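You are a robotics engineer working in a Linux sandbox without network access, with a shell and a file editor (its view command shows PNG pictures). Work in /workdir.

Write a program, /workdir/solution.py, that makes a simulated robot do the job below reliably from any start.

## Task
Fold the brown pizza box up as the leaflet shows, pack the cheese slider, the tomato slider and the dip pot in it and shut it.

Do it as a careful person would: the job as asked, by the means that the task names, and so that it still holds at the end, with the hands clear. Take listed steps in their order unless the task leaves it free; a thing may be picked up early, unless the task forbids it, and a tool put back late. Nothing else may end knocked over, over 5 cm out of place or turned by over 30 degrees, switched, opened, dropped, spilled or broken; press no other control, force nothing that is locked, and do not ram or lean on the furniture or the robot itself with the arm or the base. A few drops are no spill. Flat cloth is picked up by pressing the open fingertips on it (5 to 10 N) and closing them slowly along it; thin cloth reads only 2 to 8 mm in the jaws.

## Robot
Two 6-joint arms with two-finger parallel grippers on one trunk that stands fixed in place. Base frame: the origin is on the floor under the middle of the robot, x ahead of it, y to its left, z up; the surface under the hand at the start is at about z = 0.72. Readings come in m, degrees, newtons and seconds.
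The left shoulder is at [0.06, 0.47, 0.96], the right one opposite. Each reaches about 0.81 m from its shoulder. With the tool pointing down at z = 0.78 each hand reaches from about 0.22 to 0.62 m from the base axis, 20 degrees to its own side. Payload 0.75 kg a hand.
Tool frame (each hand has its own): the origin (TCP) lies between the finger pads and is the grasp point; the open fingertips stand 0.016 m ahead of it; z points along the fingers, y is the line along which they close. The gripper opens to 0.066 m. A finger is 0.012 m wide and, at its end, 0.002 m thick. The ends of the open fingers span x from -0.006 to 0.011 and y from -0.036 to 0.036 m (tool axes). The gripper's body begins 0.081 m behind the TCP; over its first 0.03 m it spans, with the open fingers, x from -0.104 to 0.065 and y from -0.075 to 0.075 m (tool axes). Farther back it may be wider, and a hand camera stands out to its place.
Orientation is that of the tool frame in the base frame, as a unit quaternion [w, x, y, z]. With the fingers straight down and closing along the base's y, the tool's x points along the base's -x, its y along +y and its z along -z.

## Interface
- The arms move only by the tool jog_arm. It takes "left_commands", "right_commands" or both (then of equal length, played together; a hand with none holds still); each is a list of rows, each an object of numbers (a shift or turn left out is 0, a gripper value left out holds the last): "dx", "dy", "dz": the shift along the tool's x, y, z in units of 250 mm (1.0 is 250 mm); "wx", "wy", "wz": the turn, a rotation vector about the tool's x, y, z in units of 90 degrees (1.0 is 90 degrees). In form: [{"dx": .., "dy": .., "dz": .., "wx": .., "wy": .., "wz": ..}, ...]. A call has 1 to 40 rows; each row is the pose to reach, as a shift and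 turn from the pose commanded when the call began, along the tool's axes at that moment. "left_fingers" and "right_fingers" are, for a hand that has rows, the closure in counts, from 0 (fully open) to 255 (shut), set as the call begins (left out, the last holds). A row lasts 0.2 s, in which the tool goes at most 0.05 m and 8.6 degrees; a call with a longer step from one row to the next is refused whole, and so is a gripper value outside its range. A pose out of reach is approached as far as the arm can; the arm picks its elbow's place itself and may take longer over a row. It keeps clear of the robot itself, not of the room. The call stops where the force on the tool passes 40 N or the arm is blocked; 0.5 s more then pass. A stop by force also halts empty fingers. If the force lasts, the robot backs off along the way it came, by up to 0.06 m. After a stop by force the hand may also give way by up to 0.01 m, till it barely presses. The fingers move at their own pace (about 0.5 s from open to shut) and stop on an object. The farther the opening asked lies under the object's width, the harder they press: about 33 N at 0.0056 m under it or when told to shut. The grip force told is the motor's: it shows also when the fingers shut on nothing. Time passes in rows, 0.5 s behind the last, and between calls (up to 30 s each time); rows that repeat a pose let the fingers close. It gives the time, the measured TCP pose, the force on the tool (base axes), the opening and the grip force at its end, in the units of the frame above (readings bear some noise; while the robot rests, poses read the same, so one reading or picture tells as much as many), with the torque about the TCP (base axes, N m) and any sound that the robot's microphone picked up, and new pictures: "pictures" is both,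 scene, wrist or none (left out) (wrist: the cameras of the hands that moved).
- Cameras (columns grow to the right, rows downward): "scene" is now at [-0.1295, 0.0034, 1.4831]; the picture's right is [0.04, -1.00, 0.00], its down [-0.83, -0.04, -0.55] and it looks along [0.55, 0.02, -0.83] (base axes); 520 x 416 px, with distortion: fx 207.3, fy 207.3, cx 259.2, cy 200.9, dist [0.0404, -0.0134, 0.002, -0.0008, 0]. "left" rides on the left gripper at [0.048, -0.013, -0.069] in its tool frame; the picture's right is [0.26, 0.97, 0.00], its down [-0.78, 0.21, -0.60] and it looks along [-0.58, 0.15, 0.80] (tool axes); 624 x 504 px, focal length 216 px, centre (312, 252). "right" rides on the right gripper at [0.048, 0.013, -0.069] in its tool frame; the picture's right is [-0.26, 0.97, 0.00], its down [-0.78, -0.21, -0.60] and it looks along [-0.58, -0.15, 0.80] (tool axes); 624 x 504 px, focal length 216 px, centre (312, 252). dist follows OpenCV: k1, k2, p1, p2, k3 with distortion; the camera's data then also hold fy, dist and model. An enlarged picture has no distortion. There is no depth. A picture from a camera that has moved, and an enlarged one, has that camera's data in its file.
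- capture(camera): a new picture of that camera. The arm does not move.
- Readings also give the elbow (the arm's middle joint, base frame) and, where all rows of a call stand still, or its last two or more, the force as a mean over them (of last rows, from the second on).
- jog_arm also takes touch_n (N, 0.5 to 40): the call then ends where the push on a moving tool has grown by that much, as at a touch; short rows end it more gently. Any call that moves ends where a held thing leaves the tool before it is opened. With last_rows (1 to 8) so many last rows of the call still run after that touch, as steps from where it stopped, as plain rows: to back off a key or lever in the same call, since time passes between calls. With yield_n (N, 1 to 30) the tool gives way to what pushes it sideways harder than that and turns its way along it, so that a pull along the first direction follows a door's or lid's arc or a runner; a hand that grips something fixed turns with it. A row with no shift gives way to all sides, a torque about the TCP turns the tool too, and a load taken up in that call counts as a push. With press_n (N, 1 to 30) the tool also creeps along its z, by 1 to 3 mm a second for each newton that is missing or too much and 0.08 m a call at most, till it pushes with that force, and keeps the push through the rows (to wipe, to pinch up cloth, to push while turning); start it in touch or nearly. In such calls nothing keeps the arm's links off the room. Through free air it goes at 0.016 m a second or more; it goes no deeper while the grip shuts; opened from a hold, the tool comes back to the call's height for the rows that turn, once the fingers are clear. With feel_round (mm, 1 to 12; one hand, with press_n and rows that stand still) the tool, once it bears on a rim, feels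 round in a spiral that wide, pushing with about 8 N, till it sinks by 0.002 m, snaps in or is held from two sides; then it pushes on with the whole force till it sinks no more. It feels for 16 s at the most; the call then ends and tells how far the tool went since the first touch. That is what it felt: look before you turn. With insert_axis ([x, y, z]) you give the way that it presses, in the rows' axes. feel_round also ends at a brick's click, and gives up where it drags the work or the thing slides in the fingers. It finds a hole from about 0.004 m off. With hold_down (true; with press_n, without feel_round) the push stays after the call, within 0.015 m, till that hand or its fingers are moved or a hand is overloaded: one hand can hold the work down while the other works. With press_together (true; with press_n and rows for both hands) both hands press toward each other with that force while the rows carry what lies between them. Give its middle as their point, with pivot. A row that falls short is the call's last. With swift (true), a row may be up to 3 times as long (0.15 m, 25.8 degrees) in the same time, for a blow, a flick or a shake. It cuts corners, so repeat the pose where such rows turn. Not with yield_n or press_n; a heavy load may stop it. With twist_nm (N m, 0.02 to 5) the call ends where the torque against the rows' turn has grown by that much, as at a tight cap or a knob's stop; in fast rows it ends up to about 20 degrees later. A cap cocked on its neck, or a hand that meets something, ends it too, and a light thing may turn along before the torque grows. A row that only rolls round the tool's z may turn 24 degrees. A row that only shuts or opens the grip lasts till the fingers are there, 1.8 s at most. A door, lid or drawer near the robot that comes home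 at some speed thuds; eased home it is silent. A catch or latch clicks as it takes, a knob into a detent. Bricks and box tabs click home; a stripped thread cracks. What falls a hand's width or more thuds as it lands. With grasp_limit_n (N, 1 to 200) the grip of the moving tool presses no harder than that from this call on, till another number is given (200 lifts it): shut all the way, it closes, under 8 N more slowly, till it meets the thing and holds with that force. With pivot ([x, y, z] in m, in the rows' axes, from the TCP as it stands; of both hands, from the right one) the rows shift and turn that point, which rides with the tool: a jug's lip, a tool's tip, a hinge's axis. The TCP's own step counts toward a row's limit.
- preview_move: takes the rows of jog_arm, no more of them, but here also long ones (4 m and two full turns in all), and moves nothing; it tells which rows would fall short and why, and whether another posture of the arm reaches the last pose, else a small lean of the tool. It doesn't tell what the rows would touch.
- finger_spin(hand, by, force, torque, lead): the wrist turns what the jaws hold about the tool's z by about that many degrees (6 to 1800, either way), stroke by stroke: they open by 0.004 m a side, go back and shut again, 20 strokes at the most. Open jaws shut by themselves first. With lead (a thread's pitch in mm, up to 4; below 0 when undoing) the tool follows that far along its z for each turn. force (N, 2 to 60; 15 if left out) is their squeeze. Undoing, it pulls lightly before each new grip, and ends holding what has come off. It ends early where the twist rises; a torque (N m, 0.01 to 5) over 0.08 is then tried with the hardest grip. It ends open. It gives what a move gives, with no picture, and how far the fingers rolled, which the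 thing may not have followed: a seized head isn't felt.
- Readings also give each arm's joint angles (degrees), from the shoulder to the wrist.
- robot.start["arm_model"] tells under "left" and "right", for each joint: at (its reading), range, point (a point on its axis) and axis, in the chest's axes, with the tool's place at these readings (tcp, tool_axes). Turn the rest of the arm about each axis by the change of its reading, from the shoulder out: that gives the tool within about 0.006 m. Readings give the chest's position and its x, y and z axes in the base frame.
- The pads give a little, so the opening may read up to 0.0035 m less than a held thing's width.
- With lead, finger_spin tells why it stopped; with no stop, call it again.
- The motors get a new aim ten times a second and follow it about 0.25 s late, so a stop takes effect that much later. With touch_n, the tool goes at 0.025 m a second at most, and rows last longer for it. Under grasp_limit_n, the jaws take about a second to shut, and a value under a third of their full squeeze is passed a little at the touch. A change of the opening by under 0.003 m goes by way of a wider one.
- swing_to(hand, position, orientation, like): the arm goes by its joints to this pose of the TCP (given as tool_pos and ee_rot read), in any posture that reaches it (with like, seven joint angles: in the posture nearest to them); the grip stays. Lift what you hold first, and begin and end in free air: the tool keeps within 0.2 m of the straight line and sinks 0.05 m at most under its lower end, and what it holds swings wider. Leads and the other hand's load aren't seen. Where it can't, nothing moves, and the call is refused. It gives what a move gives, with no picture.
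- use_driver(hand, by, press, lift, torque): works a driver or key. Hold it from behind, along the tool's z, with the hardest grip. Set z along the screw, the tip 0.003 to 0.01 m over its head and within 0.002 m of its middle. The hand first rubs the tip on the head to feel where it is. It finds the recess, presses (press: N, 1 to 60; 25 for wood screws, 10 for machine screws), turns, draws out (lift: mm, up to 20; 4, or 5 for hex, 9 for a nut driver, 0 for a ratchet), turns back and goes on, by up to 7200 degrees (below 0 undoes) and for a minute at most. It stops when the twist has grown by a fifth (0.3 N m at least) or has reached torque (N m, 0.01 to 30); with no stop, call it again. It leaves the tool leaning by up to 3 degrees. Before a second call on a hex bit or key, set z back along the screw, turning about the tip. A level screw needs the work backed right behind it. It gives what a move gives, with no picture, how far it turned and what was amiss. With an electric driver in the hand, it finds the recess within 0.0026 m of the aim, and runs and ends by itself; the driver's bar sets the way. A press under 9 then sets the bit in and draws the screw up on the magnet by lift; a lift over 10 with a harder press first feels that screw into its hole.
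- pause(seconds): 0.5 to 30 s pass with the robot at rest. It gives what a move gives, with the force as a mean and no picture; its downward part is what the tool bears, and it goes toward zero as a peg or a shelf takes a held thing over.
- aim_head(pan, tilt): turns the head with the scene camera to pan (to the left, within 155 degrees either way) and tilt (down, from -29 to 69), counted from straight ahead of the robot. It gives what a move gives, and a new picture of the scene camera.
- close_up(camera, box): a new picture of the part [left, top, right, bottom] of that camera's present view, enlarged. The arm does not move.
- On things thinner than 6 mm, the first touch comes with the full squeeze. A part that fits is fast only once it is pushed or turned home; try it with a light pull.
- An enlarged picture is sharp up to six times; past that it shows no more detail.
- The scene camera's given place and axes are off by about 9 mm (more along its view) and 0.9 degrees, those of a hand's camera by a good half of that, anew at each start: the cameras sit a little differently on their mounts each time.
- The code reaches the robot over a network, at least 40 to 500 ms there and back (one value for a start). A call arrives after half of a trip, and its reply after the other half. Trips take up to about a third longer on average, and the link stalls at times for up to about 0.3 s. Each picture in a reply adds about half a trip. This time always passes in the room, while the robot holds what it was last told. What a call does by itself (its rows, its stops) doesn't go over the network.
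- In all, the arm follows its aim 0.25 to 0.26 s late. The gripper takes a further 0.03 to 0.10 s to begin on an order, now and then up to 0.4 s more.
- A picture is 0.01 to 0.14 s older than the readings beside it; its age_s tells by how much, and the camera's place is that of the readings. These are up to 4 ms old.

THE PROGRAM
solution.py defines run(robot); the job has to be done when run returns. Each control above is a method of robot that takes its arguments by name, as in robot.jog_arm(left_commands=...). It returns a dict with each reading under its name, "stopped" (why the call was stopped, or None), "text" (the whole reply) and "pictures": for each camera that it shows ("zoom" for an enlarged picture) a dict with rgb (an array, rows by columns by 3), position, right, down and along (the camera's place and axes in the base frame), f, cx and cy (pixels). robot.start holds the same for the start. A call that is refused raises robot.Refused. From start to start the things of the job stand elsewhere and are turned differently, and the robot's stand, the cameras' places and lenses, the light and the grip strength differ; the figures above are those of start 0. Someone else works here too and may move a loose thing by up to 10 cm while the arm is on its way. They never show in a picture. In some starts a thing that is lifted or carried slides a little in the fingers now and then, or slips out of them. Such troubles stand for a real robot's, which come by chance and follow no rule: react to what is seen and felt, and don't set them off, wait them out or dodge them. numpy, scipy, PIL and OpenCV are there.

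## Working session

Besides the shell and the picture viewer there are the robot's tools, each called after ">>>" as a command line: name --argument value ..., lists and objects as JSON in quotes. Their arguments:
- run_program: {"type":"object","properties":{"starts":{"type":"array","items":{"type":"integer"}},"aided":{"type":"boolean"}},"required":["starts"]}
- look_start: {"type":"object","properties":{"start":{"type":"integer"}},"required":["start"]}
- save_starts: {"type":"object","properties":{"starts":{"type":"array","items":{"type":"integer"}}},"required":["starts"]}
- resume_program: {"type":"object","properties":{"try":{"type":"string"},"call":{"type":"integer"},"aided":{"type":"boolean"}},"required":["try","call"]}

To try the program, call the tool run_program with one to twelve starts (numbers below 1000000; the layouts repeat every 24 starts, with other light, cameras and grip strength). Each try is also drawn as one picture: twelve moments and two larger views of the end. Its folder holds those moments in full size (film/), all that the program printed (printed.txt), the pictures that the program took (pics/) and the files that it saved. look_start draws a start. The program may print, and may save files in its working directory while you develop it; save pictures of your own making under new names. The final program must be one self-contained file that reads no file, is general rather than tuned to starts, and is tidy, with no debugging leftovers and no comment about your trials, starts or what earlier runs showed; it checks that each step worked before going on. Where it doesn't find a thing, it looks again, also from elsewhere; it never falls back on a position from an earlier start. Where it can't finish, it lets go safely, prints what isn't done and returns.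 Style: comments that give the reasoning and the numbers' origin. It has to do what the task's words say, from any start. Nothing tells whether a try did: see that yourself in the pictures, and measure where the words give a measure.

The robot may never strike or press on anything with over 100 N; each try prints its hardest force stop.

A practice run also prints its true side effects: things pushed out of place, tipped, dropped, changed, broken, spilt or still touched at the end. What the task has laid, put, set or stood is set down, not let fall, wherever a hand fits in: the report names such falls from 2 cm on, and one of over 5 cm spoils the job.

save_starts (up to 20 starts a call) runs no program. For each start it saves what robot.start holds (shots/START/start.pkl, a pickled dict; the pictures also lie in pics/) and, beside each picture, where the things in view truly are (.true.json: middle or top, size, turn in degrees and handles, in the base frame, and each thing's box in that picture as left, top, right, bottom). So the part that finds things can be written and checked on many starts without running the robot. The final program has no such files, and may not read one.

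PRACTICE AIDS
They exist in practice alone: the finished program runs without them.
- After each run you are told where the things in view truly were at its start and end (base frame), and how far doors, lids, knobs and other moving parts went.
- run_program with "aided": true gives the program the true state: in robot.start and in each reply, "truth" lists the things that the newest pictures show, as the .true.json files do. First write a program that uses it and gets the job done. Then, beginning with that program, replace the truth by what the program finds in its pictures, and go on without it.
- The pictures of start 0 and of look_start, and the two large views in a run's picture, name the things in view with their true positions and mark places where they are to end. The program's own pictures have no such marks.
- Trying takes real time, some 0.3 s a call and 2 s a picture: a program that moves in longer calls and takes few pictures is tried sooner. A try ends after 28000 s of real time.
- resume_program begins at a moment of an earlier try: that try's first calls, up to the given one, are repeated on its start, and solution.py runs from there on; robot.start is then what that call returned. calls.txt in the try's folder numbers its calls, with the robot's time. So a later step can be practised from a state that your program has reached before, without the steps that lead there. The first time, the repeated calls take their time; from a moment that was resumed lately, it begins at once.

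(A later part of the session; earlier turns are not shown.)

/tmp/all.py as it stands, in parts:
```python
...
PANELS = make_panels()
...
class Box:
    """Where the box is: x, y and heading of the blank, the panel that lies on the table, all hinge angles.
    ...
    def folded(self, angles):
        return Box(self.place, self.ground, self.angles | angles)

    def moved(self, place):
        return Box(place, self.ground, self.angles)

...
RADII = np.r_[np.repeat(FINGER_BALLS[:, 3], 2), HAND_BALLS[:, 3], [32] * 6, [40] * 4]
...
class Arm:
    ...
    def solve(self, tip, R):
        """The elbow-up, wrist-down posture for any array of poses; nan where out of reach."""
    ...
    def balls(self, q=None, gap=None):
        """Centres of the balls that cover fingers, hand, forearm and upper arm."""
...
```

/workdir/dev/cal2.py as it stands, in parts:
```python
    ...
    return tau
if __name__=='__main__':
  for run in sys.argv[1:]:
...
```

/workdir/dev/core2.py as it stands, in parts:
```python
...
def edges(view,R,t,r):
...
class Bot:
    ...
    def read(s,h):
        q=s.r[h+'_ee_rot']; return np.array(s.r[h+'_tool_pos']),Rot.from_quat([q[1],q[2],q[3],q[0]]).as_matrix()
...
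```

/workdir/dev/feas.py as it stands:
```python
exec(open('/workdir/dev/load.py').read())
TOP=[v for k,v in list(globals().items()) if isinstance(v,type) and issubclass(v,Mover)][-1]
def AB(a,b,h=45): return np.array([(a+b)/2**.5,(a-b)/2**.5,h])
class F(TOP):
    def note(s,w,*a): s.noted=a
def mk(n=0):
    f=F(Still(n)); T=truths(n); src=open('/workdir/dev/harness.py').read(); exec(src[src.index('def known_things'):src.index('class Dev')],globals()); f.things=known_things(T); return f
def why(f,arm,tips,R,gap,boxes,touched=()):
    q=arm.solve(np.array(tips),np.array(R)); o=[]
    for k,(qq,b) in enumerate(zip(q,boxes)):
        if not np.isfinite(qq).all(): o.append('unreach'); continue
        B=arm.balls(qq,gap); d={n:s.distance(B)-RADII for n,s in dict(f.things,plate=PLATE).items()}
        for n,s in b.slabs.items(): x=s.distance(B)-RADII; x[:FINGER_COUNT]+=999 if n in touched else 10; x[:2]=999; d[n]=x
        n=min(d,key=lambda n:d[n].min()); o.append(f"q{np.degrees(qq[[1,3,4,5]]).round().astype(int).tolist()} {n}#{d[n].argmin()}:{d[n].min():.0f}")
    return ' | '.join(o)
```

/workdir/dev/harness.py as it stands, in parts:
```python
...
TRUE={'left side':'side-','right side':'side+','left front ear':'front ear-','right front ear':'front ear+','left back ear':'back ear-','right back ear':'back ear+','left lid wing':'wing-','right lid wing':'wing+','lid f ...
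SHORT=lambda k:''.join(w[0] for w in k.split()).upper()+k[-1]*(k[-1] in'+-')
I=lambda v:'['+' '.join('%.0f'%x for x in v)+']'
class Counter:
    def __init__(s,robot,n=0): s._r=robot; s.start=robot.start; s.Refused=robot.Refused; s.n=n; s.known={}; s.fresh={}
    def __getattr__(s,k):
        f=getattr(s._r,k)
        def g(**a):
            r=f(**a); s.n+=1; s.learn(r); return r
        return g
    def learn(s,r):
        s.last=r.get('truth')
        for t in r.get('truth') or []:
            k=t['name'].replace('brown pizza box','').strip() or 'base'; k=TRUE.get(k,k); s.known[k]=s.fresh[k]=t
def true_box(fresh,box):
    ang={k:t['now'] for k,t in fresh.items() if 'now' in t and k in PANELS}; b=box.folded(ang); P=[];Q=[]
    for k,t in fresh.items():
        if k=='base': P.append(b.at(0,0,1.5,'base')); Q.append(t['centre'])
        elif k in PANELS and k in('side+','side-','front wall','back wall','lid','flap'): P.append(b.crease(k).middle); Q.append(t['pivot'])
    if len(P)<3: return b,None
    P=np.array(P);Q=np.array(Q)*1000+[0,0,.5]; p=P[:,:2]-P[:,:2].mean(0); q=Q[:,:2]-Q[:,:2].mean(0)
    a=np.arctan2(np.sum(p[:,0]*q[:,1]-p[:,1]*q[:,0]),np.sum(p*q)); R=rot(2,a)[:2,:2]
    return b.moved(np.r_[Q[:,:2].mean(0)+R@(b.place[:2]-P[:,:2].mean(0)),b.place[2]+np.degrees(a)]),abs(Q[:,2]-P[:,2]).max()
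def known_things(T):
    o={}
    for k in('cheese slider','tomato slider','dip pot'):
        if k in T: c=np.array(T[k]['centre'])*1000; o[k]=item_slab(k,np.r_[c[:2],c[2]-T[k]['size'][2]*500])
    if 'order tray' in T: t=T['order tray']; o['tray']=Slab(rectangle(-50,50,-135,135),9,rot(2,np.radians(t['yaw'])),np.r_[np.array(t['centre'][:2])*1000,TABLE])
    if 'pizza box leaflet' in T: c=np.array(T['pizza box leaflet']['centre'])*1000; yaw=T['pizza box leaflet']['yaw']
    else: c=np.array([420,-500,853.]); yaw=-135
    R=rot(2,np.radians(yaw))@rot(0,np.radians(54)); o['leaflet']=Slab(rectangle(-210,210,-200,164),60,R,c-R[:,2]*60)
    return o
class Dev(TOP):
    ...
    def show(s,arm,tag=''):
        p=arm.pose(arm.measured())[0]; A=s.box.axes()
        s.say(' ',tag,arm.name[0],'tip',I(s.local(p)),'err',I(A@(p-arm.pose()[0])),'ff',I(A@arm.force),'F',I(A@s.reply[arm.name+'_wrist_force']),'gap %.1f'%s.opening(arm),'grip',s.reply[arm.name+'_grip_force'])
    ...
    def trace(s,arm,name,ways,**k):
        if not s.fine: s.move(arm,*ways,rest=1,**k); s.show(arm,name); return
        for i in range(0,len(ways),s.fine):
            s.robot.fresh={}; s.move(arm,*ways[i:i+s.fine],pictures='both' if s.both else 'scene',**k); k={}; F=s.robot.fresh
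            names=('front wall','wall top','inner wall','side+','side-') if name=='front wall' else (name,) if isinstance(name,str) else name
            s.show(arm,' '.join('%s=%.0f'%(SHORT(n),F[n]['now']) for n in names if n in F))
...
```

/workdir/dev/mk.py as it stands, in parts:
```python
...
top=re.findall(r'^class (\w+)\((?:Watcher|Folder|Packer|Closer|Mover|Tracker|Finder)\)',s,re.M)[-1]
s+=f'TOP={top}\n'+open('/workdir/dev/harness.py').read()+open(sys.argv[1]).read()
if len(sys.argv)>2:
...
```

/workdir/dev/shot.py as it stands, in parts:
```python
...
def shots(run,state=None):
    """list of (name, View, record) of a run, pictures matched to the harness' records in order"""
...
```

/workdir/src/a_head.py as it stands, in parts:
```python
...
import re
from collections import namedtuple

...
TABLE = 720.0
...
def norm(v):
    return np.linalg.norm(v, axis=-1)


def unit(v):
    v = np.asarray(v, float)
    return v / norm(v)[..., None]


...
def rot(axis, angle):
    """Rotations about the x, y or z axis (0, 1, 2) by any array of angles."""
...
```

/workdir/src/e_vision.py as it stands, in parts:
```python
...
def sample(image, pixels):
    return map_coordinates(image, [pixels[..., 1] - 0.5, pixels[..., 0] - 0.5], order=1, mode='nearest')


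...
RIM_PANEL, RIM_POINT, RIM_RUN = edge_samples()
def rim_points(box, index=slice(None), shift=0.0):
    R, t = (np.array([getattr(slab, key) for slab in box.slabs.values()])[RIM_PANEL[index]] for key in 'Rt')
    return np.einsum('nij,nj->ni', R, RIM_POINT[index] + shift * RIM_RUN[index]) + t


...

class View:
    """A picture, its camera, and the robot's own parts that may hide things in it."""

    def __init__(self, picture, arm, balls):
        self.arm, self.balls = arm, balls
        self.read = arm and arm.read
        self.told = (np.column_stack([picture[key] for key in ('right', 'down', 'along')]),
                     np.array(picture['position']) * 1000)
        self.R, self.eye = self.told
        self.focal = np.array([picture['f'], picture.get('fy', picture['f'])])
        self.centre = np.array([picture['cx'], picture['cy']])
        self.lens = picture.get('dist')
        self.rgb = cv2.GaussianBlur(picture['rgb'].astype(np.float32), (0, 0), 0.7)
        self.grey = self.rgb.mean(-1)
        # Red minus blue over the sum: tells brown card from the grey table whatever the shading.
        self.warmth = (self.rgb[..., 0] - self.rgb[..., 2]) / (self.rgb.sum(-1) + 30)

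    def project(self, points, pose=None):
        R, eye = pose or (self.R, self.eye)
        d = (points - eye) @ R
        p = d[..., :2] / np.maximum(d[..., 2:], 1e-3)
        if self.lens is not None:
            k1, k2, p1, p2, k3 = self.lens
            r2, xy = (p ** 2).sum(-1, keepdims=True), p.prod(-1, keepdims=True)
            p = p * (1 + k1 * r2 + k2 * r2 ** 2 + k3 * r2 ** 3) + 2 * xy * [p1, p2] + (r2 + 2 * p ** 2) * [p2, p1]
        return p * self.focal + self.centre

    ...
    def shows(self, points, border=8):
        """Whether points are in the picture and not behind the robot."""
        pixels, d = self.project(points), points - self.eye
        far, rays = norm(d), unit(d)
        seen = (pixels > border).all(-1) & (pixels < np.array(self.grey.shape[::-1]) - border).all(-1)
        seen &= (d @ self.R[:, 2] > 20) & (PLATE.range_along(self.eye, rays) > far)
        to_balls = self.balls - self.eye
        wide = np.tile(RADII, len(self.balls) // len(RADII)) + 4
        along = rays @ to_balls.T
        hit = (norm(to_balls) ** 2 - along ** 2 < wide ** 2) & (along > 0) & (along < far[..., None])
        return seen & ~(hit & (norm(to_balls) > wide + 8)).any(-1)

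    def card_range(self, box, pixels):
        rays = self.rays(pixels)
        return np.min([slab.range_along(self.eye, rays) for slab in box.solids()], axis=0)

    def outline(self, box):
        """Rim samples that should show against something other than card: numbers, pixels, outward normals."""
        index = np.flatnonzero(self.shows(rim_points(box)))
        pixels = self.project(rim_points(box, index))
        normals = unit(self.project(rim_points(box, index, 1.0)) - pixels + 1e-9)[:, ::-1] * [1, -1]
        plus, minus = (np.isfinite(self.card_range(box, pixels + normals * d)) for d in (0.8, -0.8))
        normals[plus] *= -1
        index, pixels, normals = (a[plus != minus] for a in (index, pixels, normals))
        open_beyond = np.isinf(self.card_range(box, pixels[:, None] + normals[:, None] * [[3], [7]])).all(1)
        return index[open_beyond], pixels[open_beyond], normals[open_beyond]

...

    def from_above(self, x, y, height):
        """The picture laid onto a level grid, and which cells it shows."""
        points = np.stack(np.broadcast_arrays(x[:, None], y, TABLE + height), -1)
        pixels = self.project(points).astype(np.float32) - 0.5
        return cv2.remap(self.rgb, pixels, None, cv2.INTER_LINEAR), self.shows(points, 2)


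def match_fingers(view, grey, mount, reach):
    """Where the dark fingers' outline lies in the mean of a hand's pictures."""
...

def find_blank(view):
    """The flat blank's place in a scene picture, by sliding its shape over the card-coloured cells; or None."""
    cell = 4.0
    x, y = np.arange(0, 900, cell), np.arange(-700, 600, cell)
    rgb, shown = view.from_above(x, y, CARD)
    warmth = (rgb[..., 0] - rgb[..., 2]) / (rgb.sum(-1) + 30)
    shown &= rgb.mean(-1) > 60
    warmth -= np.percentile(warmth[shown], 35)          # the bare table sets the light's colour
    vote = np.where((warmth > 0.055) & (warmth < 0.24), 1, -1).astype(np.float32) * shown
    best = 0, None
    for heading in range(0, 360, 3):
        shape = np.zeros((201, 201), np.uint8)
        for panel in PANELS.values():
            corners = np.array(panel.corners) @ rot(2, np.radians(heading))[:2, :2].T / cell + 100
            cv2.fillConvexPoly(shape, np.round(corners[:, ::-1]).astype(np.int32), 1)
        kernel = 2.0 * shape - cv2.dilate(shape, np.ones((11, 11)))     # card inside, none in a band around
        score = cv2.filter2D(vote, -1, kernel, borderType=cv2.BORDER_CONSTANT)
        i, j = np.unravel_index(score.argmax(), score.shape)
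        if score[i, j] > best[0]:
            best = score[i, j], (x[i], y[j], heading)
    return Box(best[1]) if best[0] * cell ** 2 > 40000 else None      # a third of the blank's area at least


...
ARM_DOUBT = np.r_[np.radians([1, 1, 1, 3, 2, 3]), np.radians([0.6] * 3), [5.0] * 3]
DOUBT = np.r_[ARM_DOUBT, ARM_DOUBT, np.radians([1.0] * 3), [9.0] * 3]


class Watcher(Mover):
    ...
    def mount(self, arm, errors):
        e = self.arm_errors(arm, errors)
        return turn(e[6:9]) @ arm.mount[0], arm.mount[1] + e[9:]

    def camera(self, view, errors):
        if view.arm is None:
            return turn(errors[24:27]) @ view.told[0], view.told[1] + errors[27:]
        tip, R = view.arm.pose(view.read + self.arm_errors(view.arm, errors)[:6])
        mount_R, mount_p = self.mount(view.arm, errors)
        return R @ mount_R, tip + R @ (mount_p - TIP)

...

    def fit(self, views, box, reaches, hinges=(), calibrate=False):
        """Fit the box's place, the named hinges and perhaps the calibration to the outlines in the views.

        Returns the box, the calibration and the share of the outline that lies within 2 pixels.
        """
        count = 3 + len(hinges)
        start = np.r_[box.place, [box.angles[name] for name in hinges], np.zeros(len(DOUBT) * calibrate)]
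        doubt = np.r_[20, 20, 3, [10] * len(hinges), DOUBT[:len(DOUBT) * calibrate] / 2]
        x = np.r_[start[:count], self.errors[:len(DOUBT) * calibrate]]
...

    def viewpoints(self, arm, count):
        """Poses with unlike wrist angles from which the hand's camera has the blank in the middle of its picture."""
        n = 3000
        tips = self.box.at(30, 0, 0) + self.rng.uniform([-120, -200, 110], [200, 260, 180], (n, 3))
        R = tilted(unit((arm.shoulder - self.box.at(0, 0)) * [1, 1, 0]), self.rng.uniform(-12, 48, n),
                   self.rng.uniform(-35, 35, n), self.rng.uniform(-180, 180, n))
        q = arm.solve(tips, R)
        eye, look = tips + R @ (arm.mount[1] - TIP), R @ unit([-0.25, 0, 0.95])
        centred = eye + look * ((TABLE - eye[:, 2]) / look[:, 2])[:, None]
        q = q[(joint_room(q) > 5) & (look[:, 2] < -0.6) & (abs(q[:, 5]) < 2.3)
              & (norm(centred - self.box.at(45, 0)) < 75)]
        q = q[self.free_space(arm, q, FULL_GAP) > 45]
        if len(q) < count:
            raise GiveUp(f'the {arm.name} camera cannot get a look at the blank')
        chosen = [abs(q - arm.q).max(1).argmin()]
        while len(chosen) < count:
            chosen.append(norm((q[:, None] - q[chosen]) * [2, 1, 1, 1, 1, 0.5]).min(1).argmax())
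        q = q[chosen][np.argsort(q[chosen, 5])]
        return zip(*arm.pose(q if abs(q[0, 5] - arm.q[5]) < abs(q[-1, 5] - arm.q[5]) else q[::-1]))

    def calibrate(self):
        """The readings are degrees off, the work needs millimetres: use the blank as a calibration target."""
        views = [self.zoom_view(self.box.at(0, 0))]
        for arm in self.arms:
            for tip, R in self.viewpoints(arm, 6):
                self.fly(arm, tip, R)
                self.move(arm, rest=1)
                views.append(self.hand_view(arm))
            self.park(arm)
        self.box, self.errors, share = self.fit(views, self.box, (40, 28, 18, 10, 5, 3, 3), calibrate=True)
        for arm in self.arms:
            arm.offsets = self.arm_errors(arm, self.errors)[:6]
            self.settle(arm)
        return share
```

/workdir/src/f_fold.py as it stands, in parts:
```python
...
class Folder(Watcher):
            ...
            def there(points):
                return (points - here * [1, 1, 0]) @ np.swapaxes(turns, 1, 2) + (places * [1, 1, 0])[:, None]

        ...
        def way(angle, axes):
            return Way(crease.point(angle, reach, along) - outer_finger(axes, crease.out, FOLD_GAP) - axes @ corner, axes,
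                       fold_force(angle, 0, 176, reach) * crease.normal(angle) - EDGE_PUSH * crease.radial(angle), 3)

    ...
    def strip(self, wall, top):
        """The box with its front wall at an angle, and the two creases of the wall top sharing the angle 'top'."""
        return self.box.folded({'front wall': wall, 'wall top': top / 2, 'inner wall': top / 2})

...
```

View /tmp/m.png

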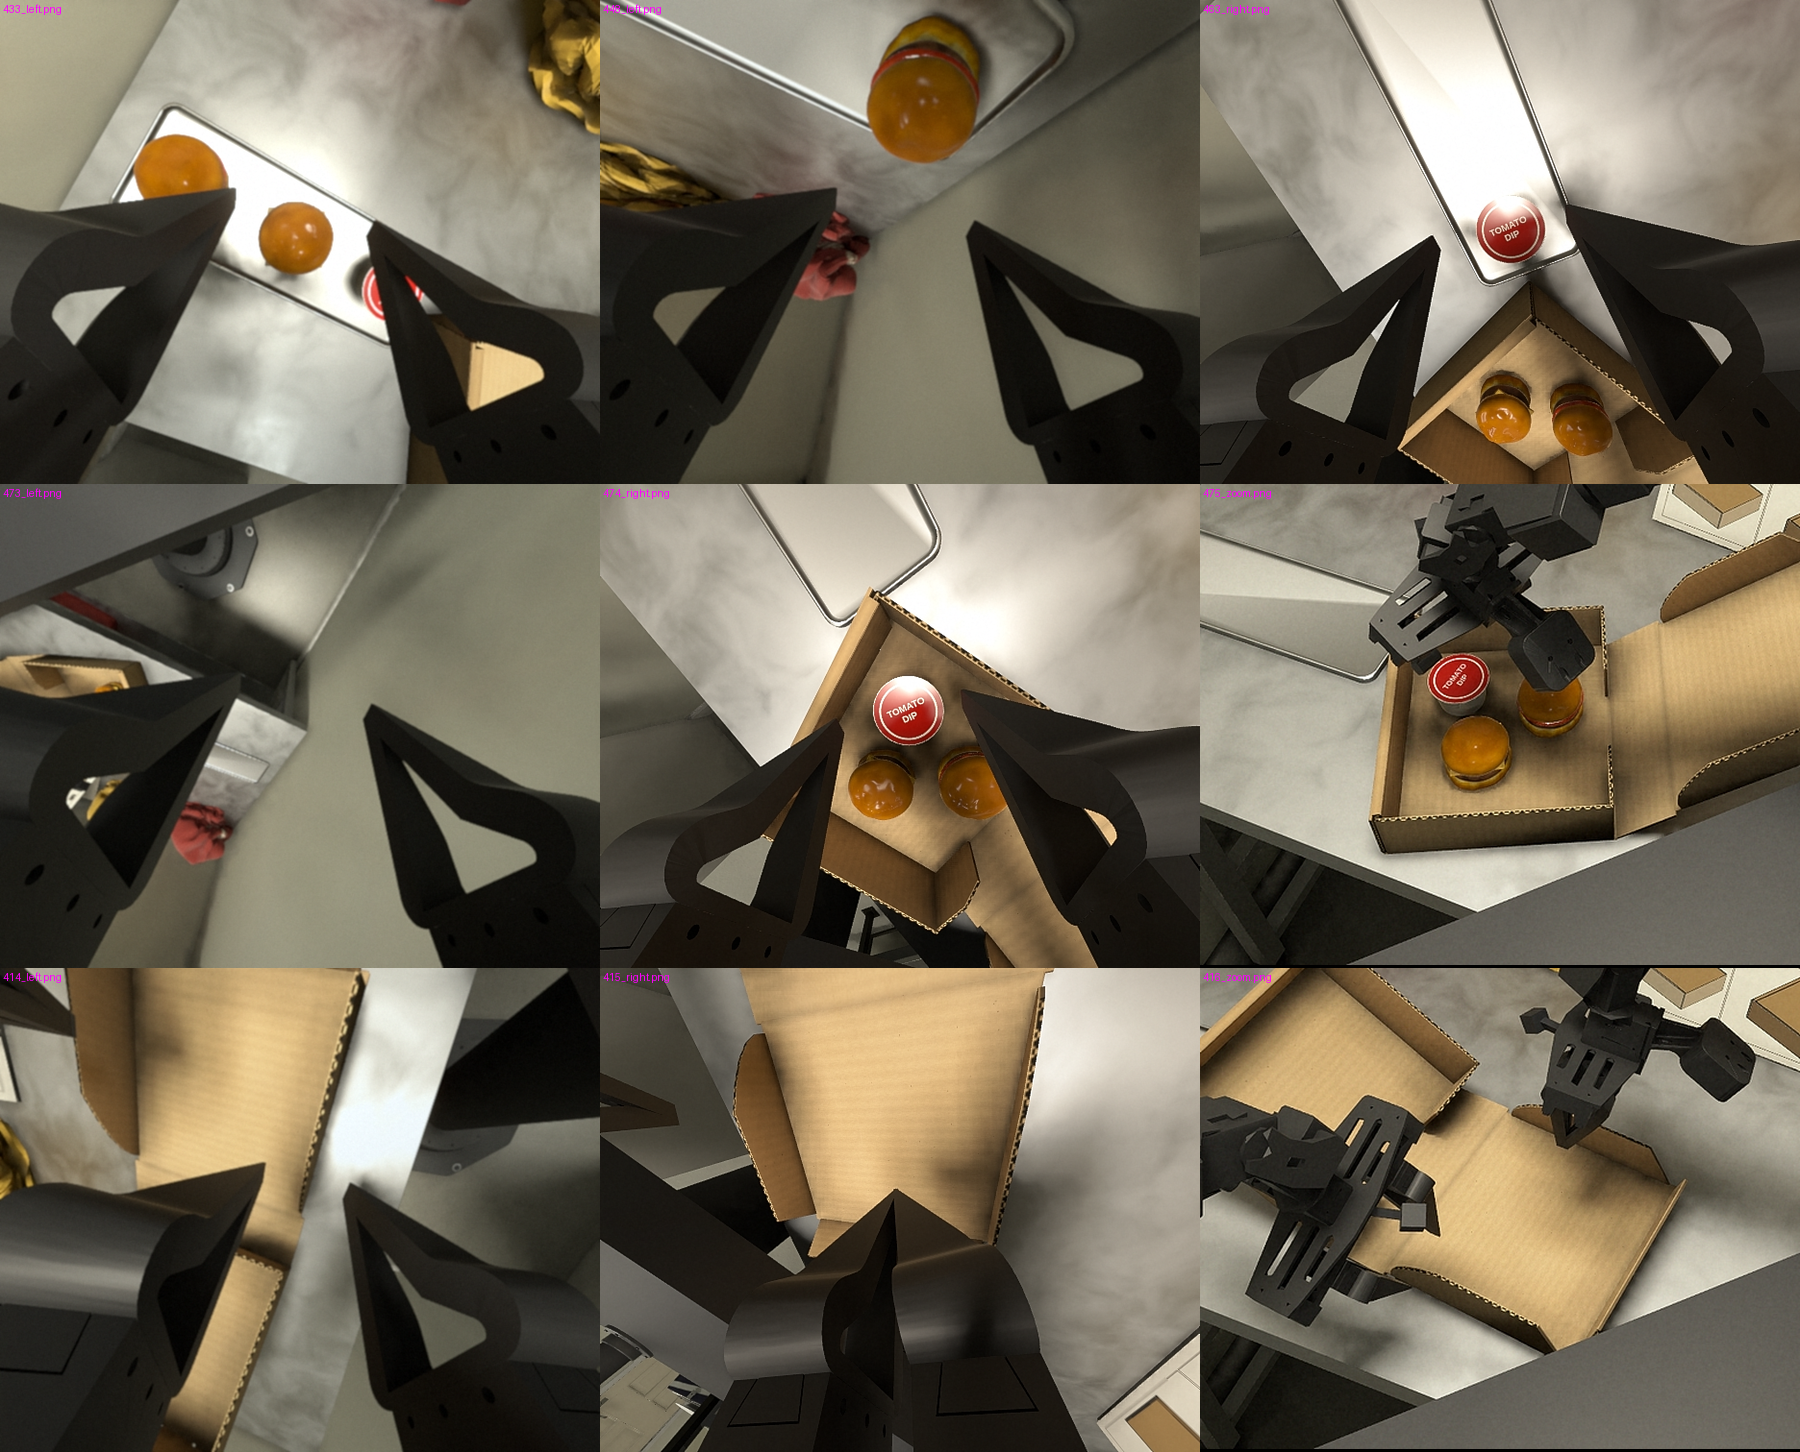

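View /tmp/m2.png

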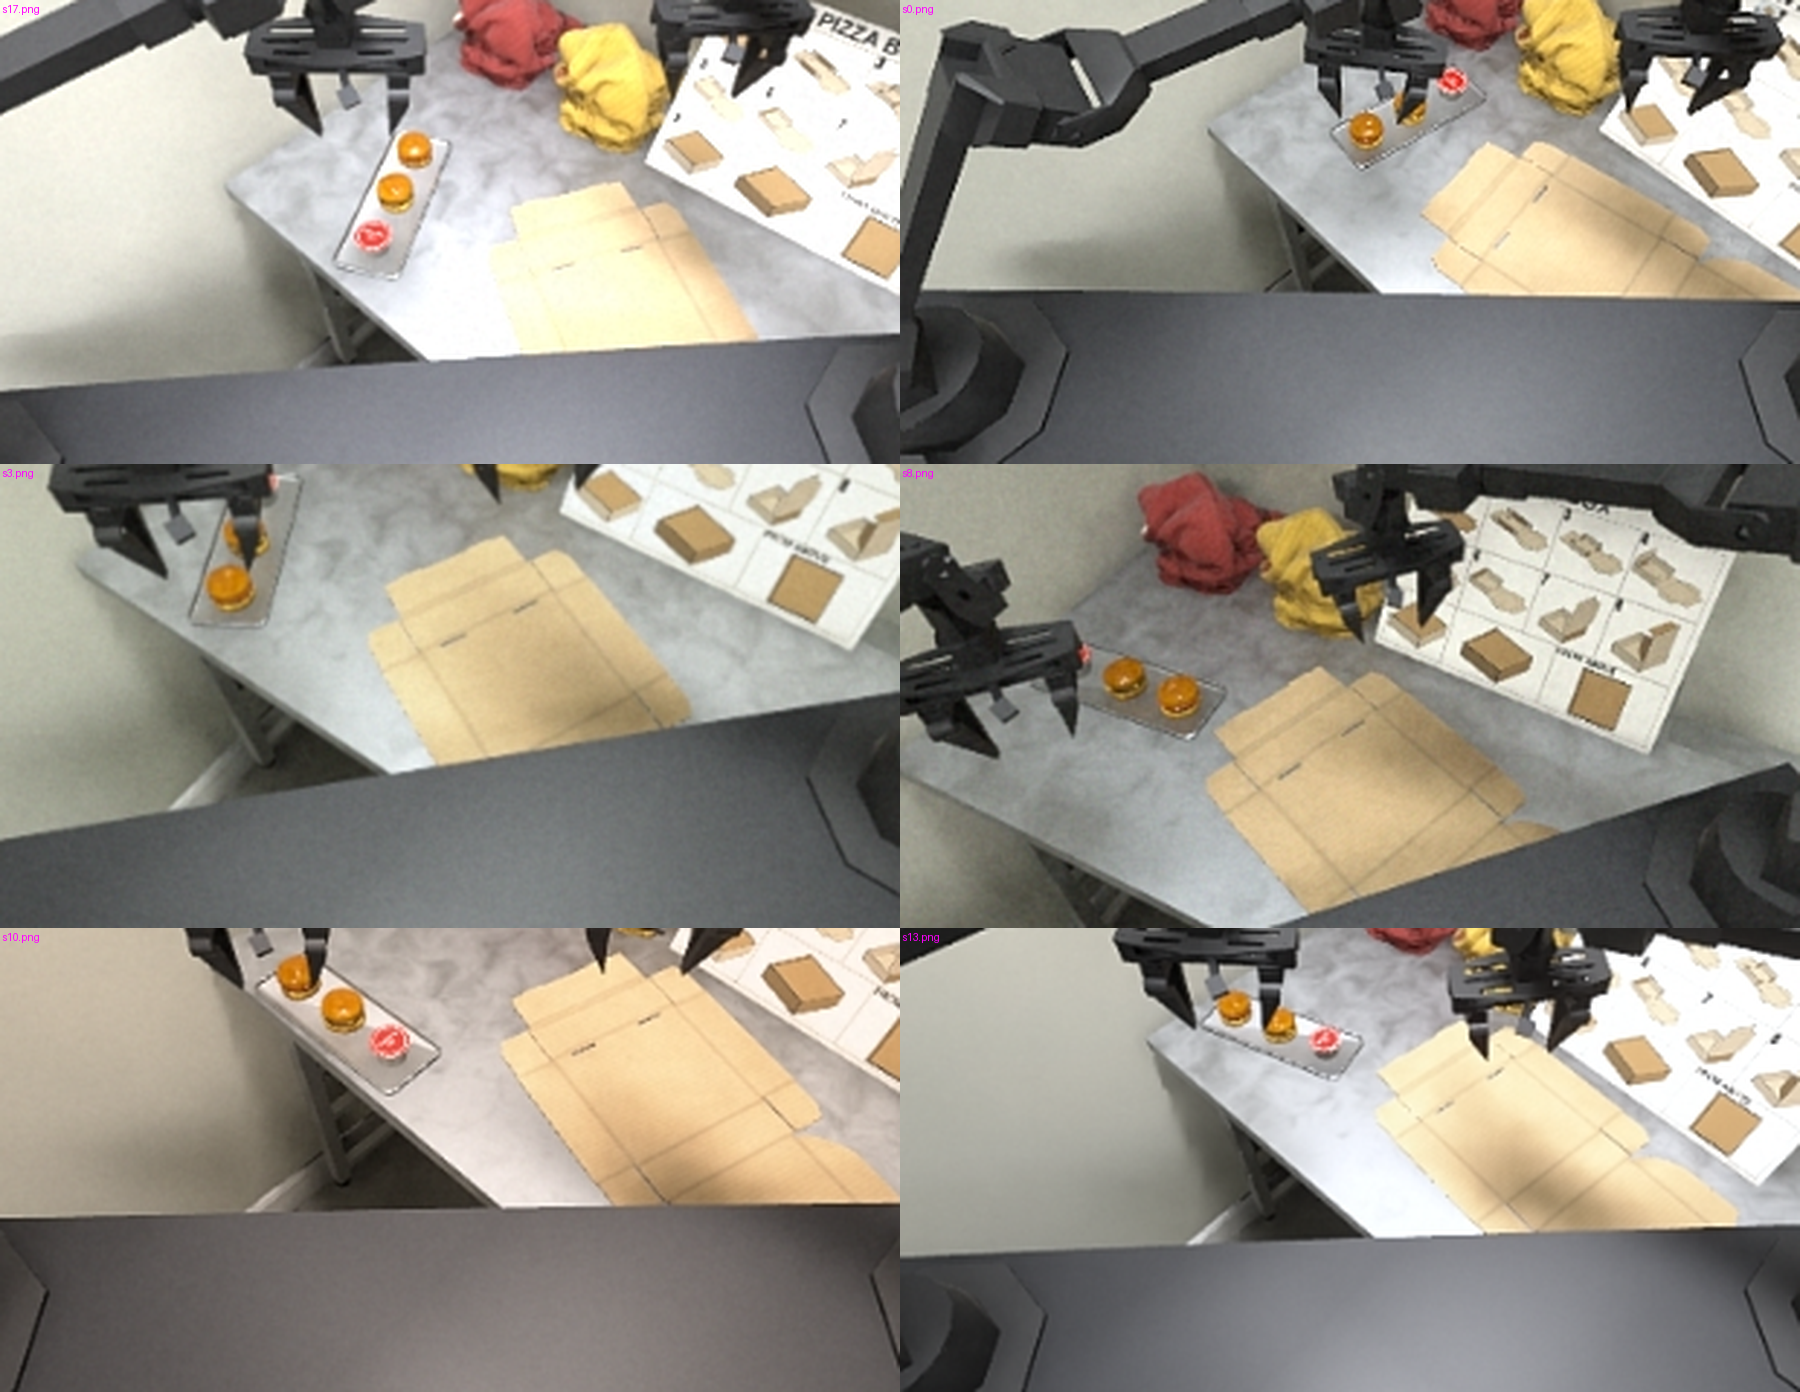

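```bash
cd /workdir; cp -r src /tmp/src_049; python3 - <<'E'
p='src/e_vision.py'; s=open(p).read()
def rep(a,b,n=1):
    global s
    assert s.count(a)>=1,a
    s=s.replace(a,b,n)
def between(a,b,new):
    global s
    i=s.index(a); j=s.index(b,i) if b else len(s); s=s[:i]+new+s[j:]
between("        self.rgb = cv2.Gauss","    def project(",'''        self.raw = picture['rgb'].astype(np.float32)
        self.rgb = cv2.GaussianBlur(self.raw, (0, 0), 0.7)
        self.grey = self.rgb.mean(-1)
        # Red minus blue over the sum: tells brown card from the grey table whatever the shading.
        self.warmth = (self.rgb[..., 0] - self.rgb[..., 2]) / (self.rgb.sum(-1) + 30)

    @cached_property
    def structure(self):
        """Local means of the products xx, xy and yy of the brightness' relative slopes."""
        shade = np.log(cv2.GaussianBlur(self.raw.mean(-1), (0, 0), 0.6) + 15)
        y, x = np.gradient(shade)
        return [cv2.GaussianBlur(product, (0, 0), 1.1) for product in (x * x, x * y, y * y)]

    @cached_property
    def blind(self):
        """Zero where the picture shows the room, nan where the robot is in the way."""
        rows, columns = self.grey.shape
        rays = self.rays(np.stack(np.meshgrid(np.arange(2, columns, 4.0), np.arange(2, rows, 4.0)), -1))
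        seen = self.shows(self.eye + rays * ((TABLE - self.eye[2]) / np.minimum(rays[..., 2:], -0.05)), 4)
        return np.where(cv2.resize(seen.astype(np.uint8), (columns, rows), interpolation=cv2.INTER_NEAREST), 0, np.nan)

''')
between("        to_balls = self.balls","    def card_range(",'''        return seen & ~hidden_by(self.balls, self.eye, points)

''')
rep('''class View:''','''def hidden_by(balls, eye, points):
    """Whether the robot's balls stand between the eye and the points; those around the eye itself do not count."""
    to_balls, wide = balls - eye, np.resize(RADII, balls.shape[-2]) + 4
    along, far = unit(points - eye) @ np.swapaxes(to_balls, -1, -2), norm(to_balls)[..., None, :]
    return ((far ** 2 - along ** 2 < wide ** 2) & (along > 0) & (along < norm(points - eye)[..., None])
            & (far > wide + 8)).any(-1)


class View:''')
between("    def outline(","    def from_above(",'''    def outline(self, box, index=np.arange(len(RIM_PANEL))):
        """Rim samples that should show as edges: numbers, pixels, outward normals, and whether card lies behind."""
        index = index[self.shows(rim_points(box, index))]
        points = rim_points(box, index)
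        pixels, far = self.project(points), norm(points - self.eye)
        normals = unit(self.project(rim_points(box, index, 1.0)) - pixels + 1e-9)[:, ::-1] * [1, -1]
        beyond = self.card_range(box, pixels + np.multiply.outer([-7, -3, -0.8, 0.8, 3, 7], normals)) - far
        flip = beyond[2] > beyond[3]
        normals[flip], beyond[:, flip] = -normals[flip], beyond[::-1, flip]
        inner = np.isfinite(beyond[3:]).all(0) & (beyond[3] > 8)
        edge = (abs(beyond[2]) < 5) & (inner | np.isinf(beyond[3:]).all(0))
        return index[edge], pixels[edge], normals[edge], inner[edge]

    def edginess(self, pixels, normals, inner, steps):
        """How much each step along the normals looks like the edge; from 1 on it counts as one."""
        line = pixels[:, None] + normals[:, None] * steps[:, None]
        before, behind = (line + normals[:, None] * d for d in (-1, 1))
        # Against the room, warmth drops; a drop onto the black of the robot does not count.
        lit = np.minimum(*(sample(self.grey, line + normals[:, None] * d) for d in (-3, 3))) > 35
        drop = (sample(self.warmth, before) - sample(self.warmth, behind)) * lit / 0.035
        # Against other card, there is the cut edge's pattern or a step in brightness.
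        x, y = normals.T[..., None]
        xx, xy, yy = (sample(image, line) for image in self.structure)
        slope = np.sqrt(np.maximum(xx * x * x + 2 * xy * x * y + yy * y * y, 0)) / 0.045
        return np.where(inner[:, None], slope, drop)

    def support(self, box, index):
        """Evidence for these rim samples: up to 1 for each that lies on an edge, down to -1 for each that does not."""
        _, pixels, normals, inner = self.outline(box, index)
        return np.sum(np.clip(self.edginess(pixels, normals, inner, np.arange(-2.0, 3)).max(1), 0, 2) - 1)

    def match(self, box, reach):
        """Where the edges really are, searched within 'reach' pixels: numbers, pixels, normals, how many were sought."""
        index, pixels, normals, inner = self.outline(box)
        if reach > 6:       # edges within the card's own area are too easily mistaken from afar
            index, pixels, normals, inner = (a[~inner] for a in (index, pixels, normals, inner))
        steps = np.arange(-reach, reach + 0.1, 0.5)
        edge = self.edginess(pixels, normals, inner, steps)
        best, rows = edge.argmax(1), np.arange(len(index))
        found = (edge[rows, best] > 1) & (best > 0) & (best < len(steps) - 1)
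        best = np.clip(best, 1, len(steps) - 2)
        a, b, c = (edge[rows, best + k] for k in (-1, 0, 1))
        offset = steps[best] + 0.5 * np.clip(0.5 * (a - c) / (a - 2 * b + c - 1e-9), -1, 1)
        return index[found], (pixels + normals * offset[:, None])[found], normals[found], len(index)

    def contrast(self, image, points, outward, places):
        """For each place (x, y, heading) of an outline: summed contrast across it, and how many samples show."""
        turns, limit = np.swapaxes(rot(2, np.radians(places[:, 2])), 1, 2), np.array(image.shape[::-1]) - 1
        image, values = image + self.blind, []
        for ring in (points - outward, points + outward):
            x, y = np.moveaxis(np.clip(self.project(ring @ turns + (places * [1, 1, 0])[:, None]), 0, limit), -1, 0)
            values.append(image[y.astype(int), x.astype(int)])
        difference = np.clip(values[0] - values[1], -0.5, 1)
        return np.nansum(difference, axis=1), np.isfinite(difference).sum(1)

''')
rep('''def find_blank(view):''','''def grid(middle, reach, step, turn=0, turn_step=1):
    """Places (x, y, heading) around a middle one."""
    shifts = np.arange(-(reach // step), reach // step + 1) * step
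    turns = np.arange(-(turn // turn_step), turn // turn_step + 1) * turn_step
    return middle + np.stack(np.meshgrid(shifts, shifts, turns), -1).reshape(-1, 3)


def best_match(marks, places):
    """The place where outlines (view, image, points, outward) match best, and their mean contrast there.

    Hidden samples count for a little less than a fair match, so that it gains nothing to hide.
    """
    scores = []
    for part in np.array_split(places, len(places) // 3000 + 1):
        total, seen = np.sum([view.contrast(*mark, part) for view, *mark in marks], axis=0)
        scores.append(total / (0.7 * seen + 0.3 * max(len(mark[2]) for mark in marks) + 1))
    scores = np.concatenate(scores)
    return places[scores.argmax()], scores.max()


def slide_box(views, box, reach, step, turn):
    """The box at the place where its outline best parts card from the rest, within 'reach' and 'turn' of where it is."""
    marks, back = [], rot(2, np.radians(box.place[2]))
    for view in views:
        index, _, normals, inner = view.outline(box, np.arange(0, len(RIM_PANEL), 3))
        points = (rim_points(box, index) - box.place * [1, 1, 0]) @ back
        outward = unit(normals @ view.R[:, :2].T) @ back * step * 0.7
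        marks.append((view, view.warmth / 0.07, points[~inner], outward[~inner]))
    return box.moved(best_match(marks, grid(box.place, reach, step, turn, step / 3))[0])


def bent(box, hinges, angles):
    """The two creases of the wall top lie too close to tell apart, so they are taken to bend alike."""
    angles = dict(zip(hinges, angles))
    return box.folded(angles | {'inner wall': angles['wall top']} if 'wall top' in angles else angles)


def swing_hinges(views, box, ranges):
    """The box with the named hinges at those angles of their ranges that the pictures support best."""
    tries = [bent(box, ranges, angles) for angles in itertools.product(*ranges.values())]
    moving = np.flatnonzero(norm(rim_points(tries[0]) - rim_points(tries[-1])) > 4)
    moving = moving[::len(moving) // 150 + 1]
    return max(tries, key=lambda guess: sum(view.support(guess, moving) for view in views)
               - sum(abs(guess.angles[name] - box.angles[name]) for name in ranges) / 20)


def find_blank(view):''')
rep('''DOUBT = np.r_[ARM_DOUBT, ARM_DOUBT, np.radians([1.0] * 3), [9.0] * 3]
''','''DOUBT = np.r_[ARM_DOUBT, ARM_DOUBT, np.radians([1.0] * 3), [9.0] * 3] / 2
# After it, a hand's camera is still a little off, in another way in each posture.
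POSTURE_DOUBT = np.r_[np.tile(np.r_[np.zeros(6), np.radians([0.06] * 3), [0.25] * 3], 2), np.zeros(6)]
HINGES = [name for name in PANELS if name not in ('base', 'inner wall')]
''')
between("    def fit(","    def viewpoints(",'''    def fit(self, views, box, reaches, hinges=(), doubt=POSTURE_DOUBT):
        """Fit the box's place, the named hinges and the calibration, as far as it is in doubt, to the views' edges.

        Returns the box, the calibration and the share of the edges that lie within 2 pixels.
        """
        count = 3 + len(hinges)
        x = start = np.r_[box.place, [box.angles[name] for name in hinges], self.errors]
        hands = [[view for view in views if view.arm is arm] for arm in self.arms if doubt is DOUBT]
        hands = [(group[0], np.mean([view.grey for view in group], axis=0)) for group in hands if group]
        doubt = np.r_[20, 20, 3, [1.5] * len(hinges), doubt]
        steps = np.diag(doubt)[doubt > 0]

        def unpack(x):
            return bent(box.moved(x[:3]), hinges, x[3:count]), x[count:]

        def misses(x):
            guess, errors = unpack(x)
            points = rim_points(guess)
            out = [np.sum((view.project(points[index], self.camera(view, errors)) - pixels) * normals, axis=1)
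                   for view, (index, pixels, normals, _) in zip(views, rims)]
            out += [3 * np.sum((view.project(points, self.mount(view.arm, errors)) - pixels) * normals, axis=1)
                    for (view, _), (points, pixels, normals) in zip(hands, fingers)]
            return np.concatenate(out)

        for reach in reaches:
            guess, errors = unpack(x)
            for view in views:
                view.R, view.eye = self.camera(view, errors)
            rims = [view.match(guess, reach) for view in views]
            fingers = [match_fingers(view, grey, self.mount(view.arm, errors), reach) for view, grey in hands]
            miss = misses(x)
            slopes = np.array([misses(x + step * 1e-3) - miss for step in steps]).T / 1e-3
            for _ in range(5):      # Gauss-Newton with Cauchy weights, so that false edges count for little
                weighted = slopes.T / (1 + (miss / max(0.7, reach / 5)) ** 2)
                x = x - np.linalg.solve(weighted @ slopes + np.eye(len(steps)),
                                        weighted @ miss + (x - start)[doubt > 0] / doubt[doubt > 0]) @ steps
                miss = misses(x)
        matched = sum(len(rim[0]) for rim in rims)
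        return *unpack(x), np.sum(abs(miss[:matched]) < 2) / max(60, sum(rim[3] for rim in rims))

    def locate(self, views, box, loose, reach):
        """The box as the views show it, searched within 'reach' of this one, and the share of its edges found."""
        for view in views:
            view.R, view.eye = self.camera(view, self.errors)
        if reach > 30:
            box = slide_box(views, box, reach, 14, 35)
        box = self.fit(views, slide_box(views, box, 30, 6, 10), (10, 7))[0]
        for ranges in loose:
            box = swing_hinges(views, box, ranges)
        box, _, share = self.fit(views, box, (8, 5, 3), HINGES)
        return box, share

''')
rep("(40, 28, 18, 10, 5, 3, 3), calibrate=True)","(40, 28, 18, 10, 5, 3, 3), doubt=DOUBT)")
open(p,'w').write(s)
E
sed -i 's/^from collections import namedtuple/from collections import namedtuple\nfrom functools import cached_property/' src/a_head.py
cat > dev/v1.py <<'E'
exec(open('/workdir/dev/shot.py').read())
src=open('/workdir/dev/harness.py').read(); exec(src[:src.index('class Counter')]); exec(src[src.index('def true_box'):src.index('def known_things')])
def fresh_of(recs):
    o={}
    for r in recs:
        for t in r['truth'] or []:
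            k=t['name'].replace('brown pizza box','').strip() or 'base'; o[TRUE.get(k,k)]=t
    return o
def looks(run):
    w,S=shots(run)
    for a,b,c in zip(S,S[1:],S[2:]):
        if a[2]['arm']=='left' and b[2]['arm']=='right' and c[0].endswith('zoom') and c[2]['n']==a[2]['n']+2:
            box=Box(*c[2]['box']); T,_=true_box(fresh_of([x[2] for x in(a,b,c)]),box); w.errors=c[2]['errors']; yield w,c[0],[x[1] for x in(a,b,c)],box,T
def diff(b,T,lim=2.5): return ' '.join(f"{SHORT(k)} {b.angles[k]:.0f}/{T.angles[k]:.0f}" for k in PANELS if k not in('wall top','inner wall') and abs(b.angles[k]-T.angles[k])>lim)+(f" top {b.angles['wall top']+b.angles['inner wall']:.0f}/{T.angles['wall top']+T.angles['inner wall']:.0f}" if abs(b.angles['wall top']+b.angles['inner wall']-T.angles['wall top']-T.angles['inner wall'])>4 else '')
if __name__=='__main__':
  for run in sys.argv[1:]:
    last=None
    for w,name,views,box,T in looks(run):
        t=time.time(); ch=[k for k in HINGES if last and abs(T.angles[k]-last.angles[k])>8 or abs(T.angles[k]-box.angles[k])>8]; last=T
        loose=[{k:np.arange(-20*('ear' in k),112,4)} for k in ch if k not in('front wall','wall top')]
        if 'front wall' in ch or 'wall top' in ch: loose.append({'front wall':np.arange(0,100,5),'wall top':np.arange(0,95,6)})
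        b,share=w.locate(views,bent(box,['wall top'],[(box.angles['wall top']+box.angles['inner wall'])/2]),loose,30)
        print(run,name,'%.2f'%share,b.place-T.place,[SHORT(k) for k in ch],diff(b,T),'%.1fs'%(time.time()-t),flush=True)
E
export OMP_NUM_THREADS=1; python3 dev/v1.py 037_start11 049 > /tmp/o1 2>&1 & python3 dev/v1.py 037_start1/ 047 048 > /tmp/o2 2>&1; wait; cat /tmp/o1 /tmp/o2
```

```text
037_start11 065_zoom 0.77 [4.3 5.  0.7] [] S+ 3/0 0.5s
037_start11 079_zoom 0.85 [3.8 5.2 0.5] []  0.5s
037_start11 103_zoom 0.82 [3.9 5.4 0.6] ['S-']  0.7s
037_start11 125_zoom 0.70 [4.7 4.6 0.2] ['S-', 'FE-', 'BE-'] S- 90/87 1.0s
037_start11 136_zoom 0.75 [3.3 7.1 0.3] [] S+ 3/0 0.5s
037_start11 158_zoom 0.65 [4.5 5.6 0.9] ['S+'] S+ 92/81 0.6s
037_start11 173_zoom 0.71 [4.8 5.3 0.9] ['FE+', 'BE+'] S- 90/86 0.8s
037_start11 184_zoom 0.62 [4.2 4.5 0.5] [] S+ 93/88 S- 89/86 0.5s
037_start11 194_zoom 0.62 [4.1 4.1 0.8] [] S+ 93/88 S- 89/86 0.5s
037_start11 212_zoom 0.73 [5.3 5.1 0.6] ['BE+'] S- 89/86 0.6s
037_start11 223_zoom 0.69 [3.6 5.3 0.6] []  0.5s
037_start11 240_zoom 0.63 [4.3 5.8 0.1] ['FE+'] S+ 87/81 0.6s
037_start11 256_zoom 0.72 [3.2 5.1 0.8] ['FE-']  0.6s
037_start11 272_zoom 0.74 [4.3 5.8 0.2] ['BE-'] FE+ 89/86 0.6s
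037_start11 283_zoom 0.70 [3.4 5.  0.5] []  0.5s
037_start11 300_zoom 0.43 [3.4 9.7 1.1] ['FW', 'WT'] FW 32/14 S+ 84/81 top 20/43 2.5s
037_start11 317_zoom 0.67 [2.8 4.2 0.8] ['FW', 'WT'] FW 13/10 2.6s
049 351_zoom 0.75 [-4.6 -0.5 -0.2] [] F 4/0 S- 87/89 W- 92/95 0.5s
049 363_zoom 0.79 [-3.2 -0.6  0. ] []  0.5s
049 383_zoom 0.84 [-2.5 -1.9 -0.6] ['F'] W- 92/95 0.6s
049 395_zoom 0.85 [-3.4 -1.8 -0.4] [] W+ -2/1 W- 92/95 0.6s
049 416_zoom 0.73 [-4.2 -2.2  0. ] ['W+'] S+ 86/89 W+ 80/86 0.6s
049 429_zoom 0.70 [-2.1 -0.6 -0.3] []  0.5s
049 444_zoom 0.73 [-3.8  0.1 -0.3] []  0.6s
049 459_zoom 0.74 [-2.7 -0.6 -0.4] [] F 68/71 S+ 92/89 0.6s
049 475_zoom 0.66 [-2.6 -0.8 -0.3] [] S+ 92/89 0.5s
049 507_zoom 0.78 [-2.5 -1.3 -0.3] ['BW', 'L', 'F'] L 96/91 F 76/88 1.1s
Traceback (most recent call last):
  File "/workdir/dev/v1.py", line 18, in <module>
    for w,name,views,box,T in looks(run):
                              ~~~~~^^^^^
  File "/workdir/dev/v1.py", line 10, in looks
    w,S=shots(run)
        ~~~~~^^^^^
  File "<string>", line 4, in shots
NotADirectoryError: [Errno 20] Not a directory: '/workdir/runs/037_start1/log.txt/shots.pkl'
```

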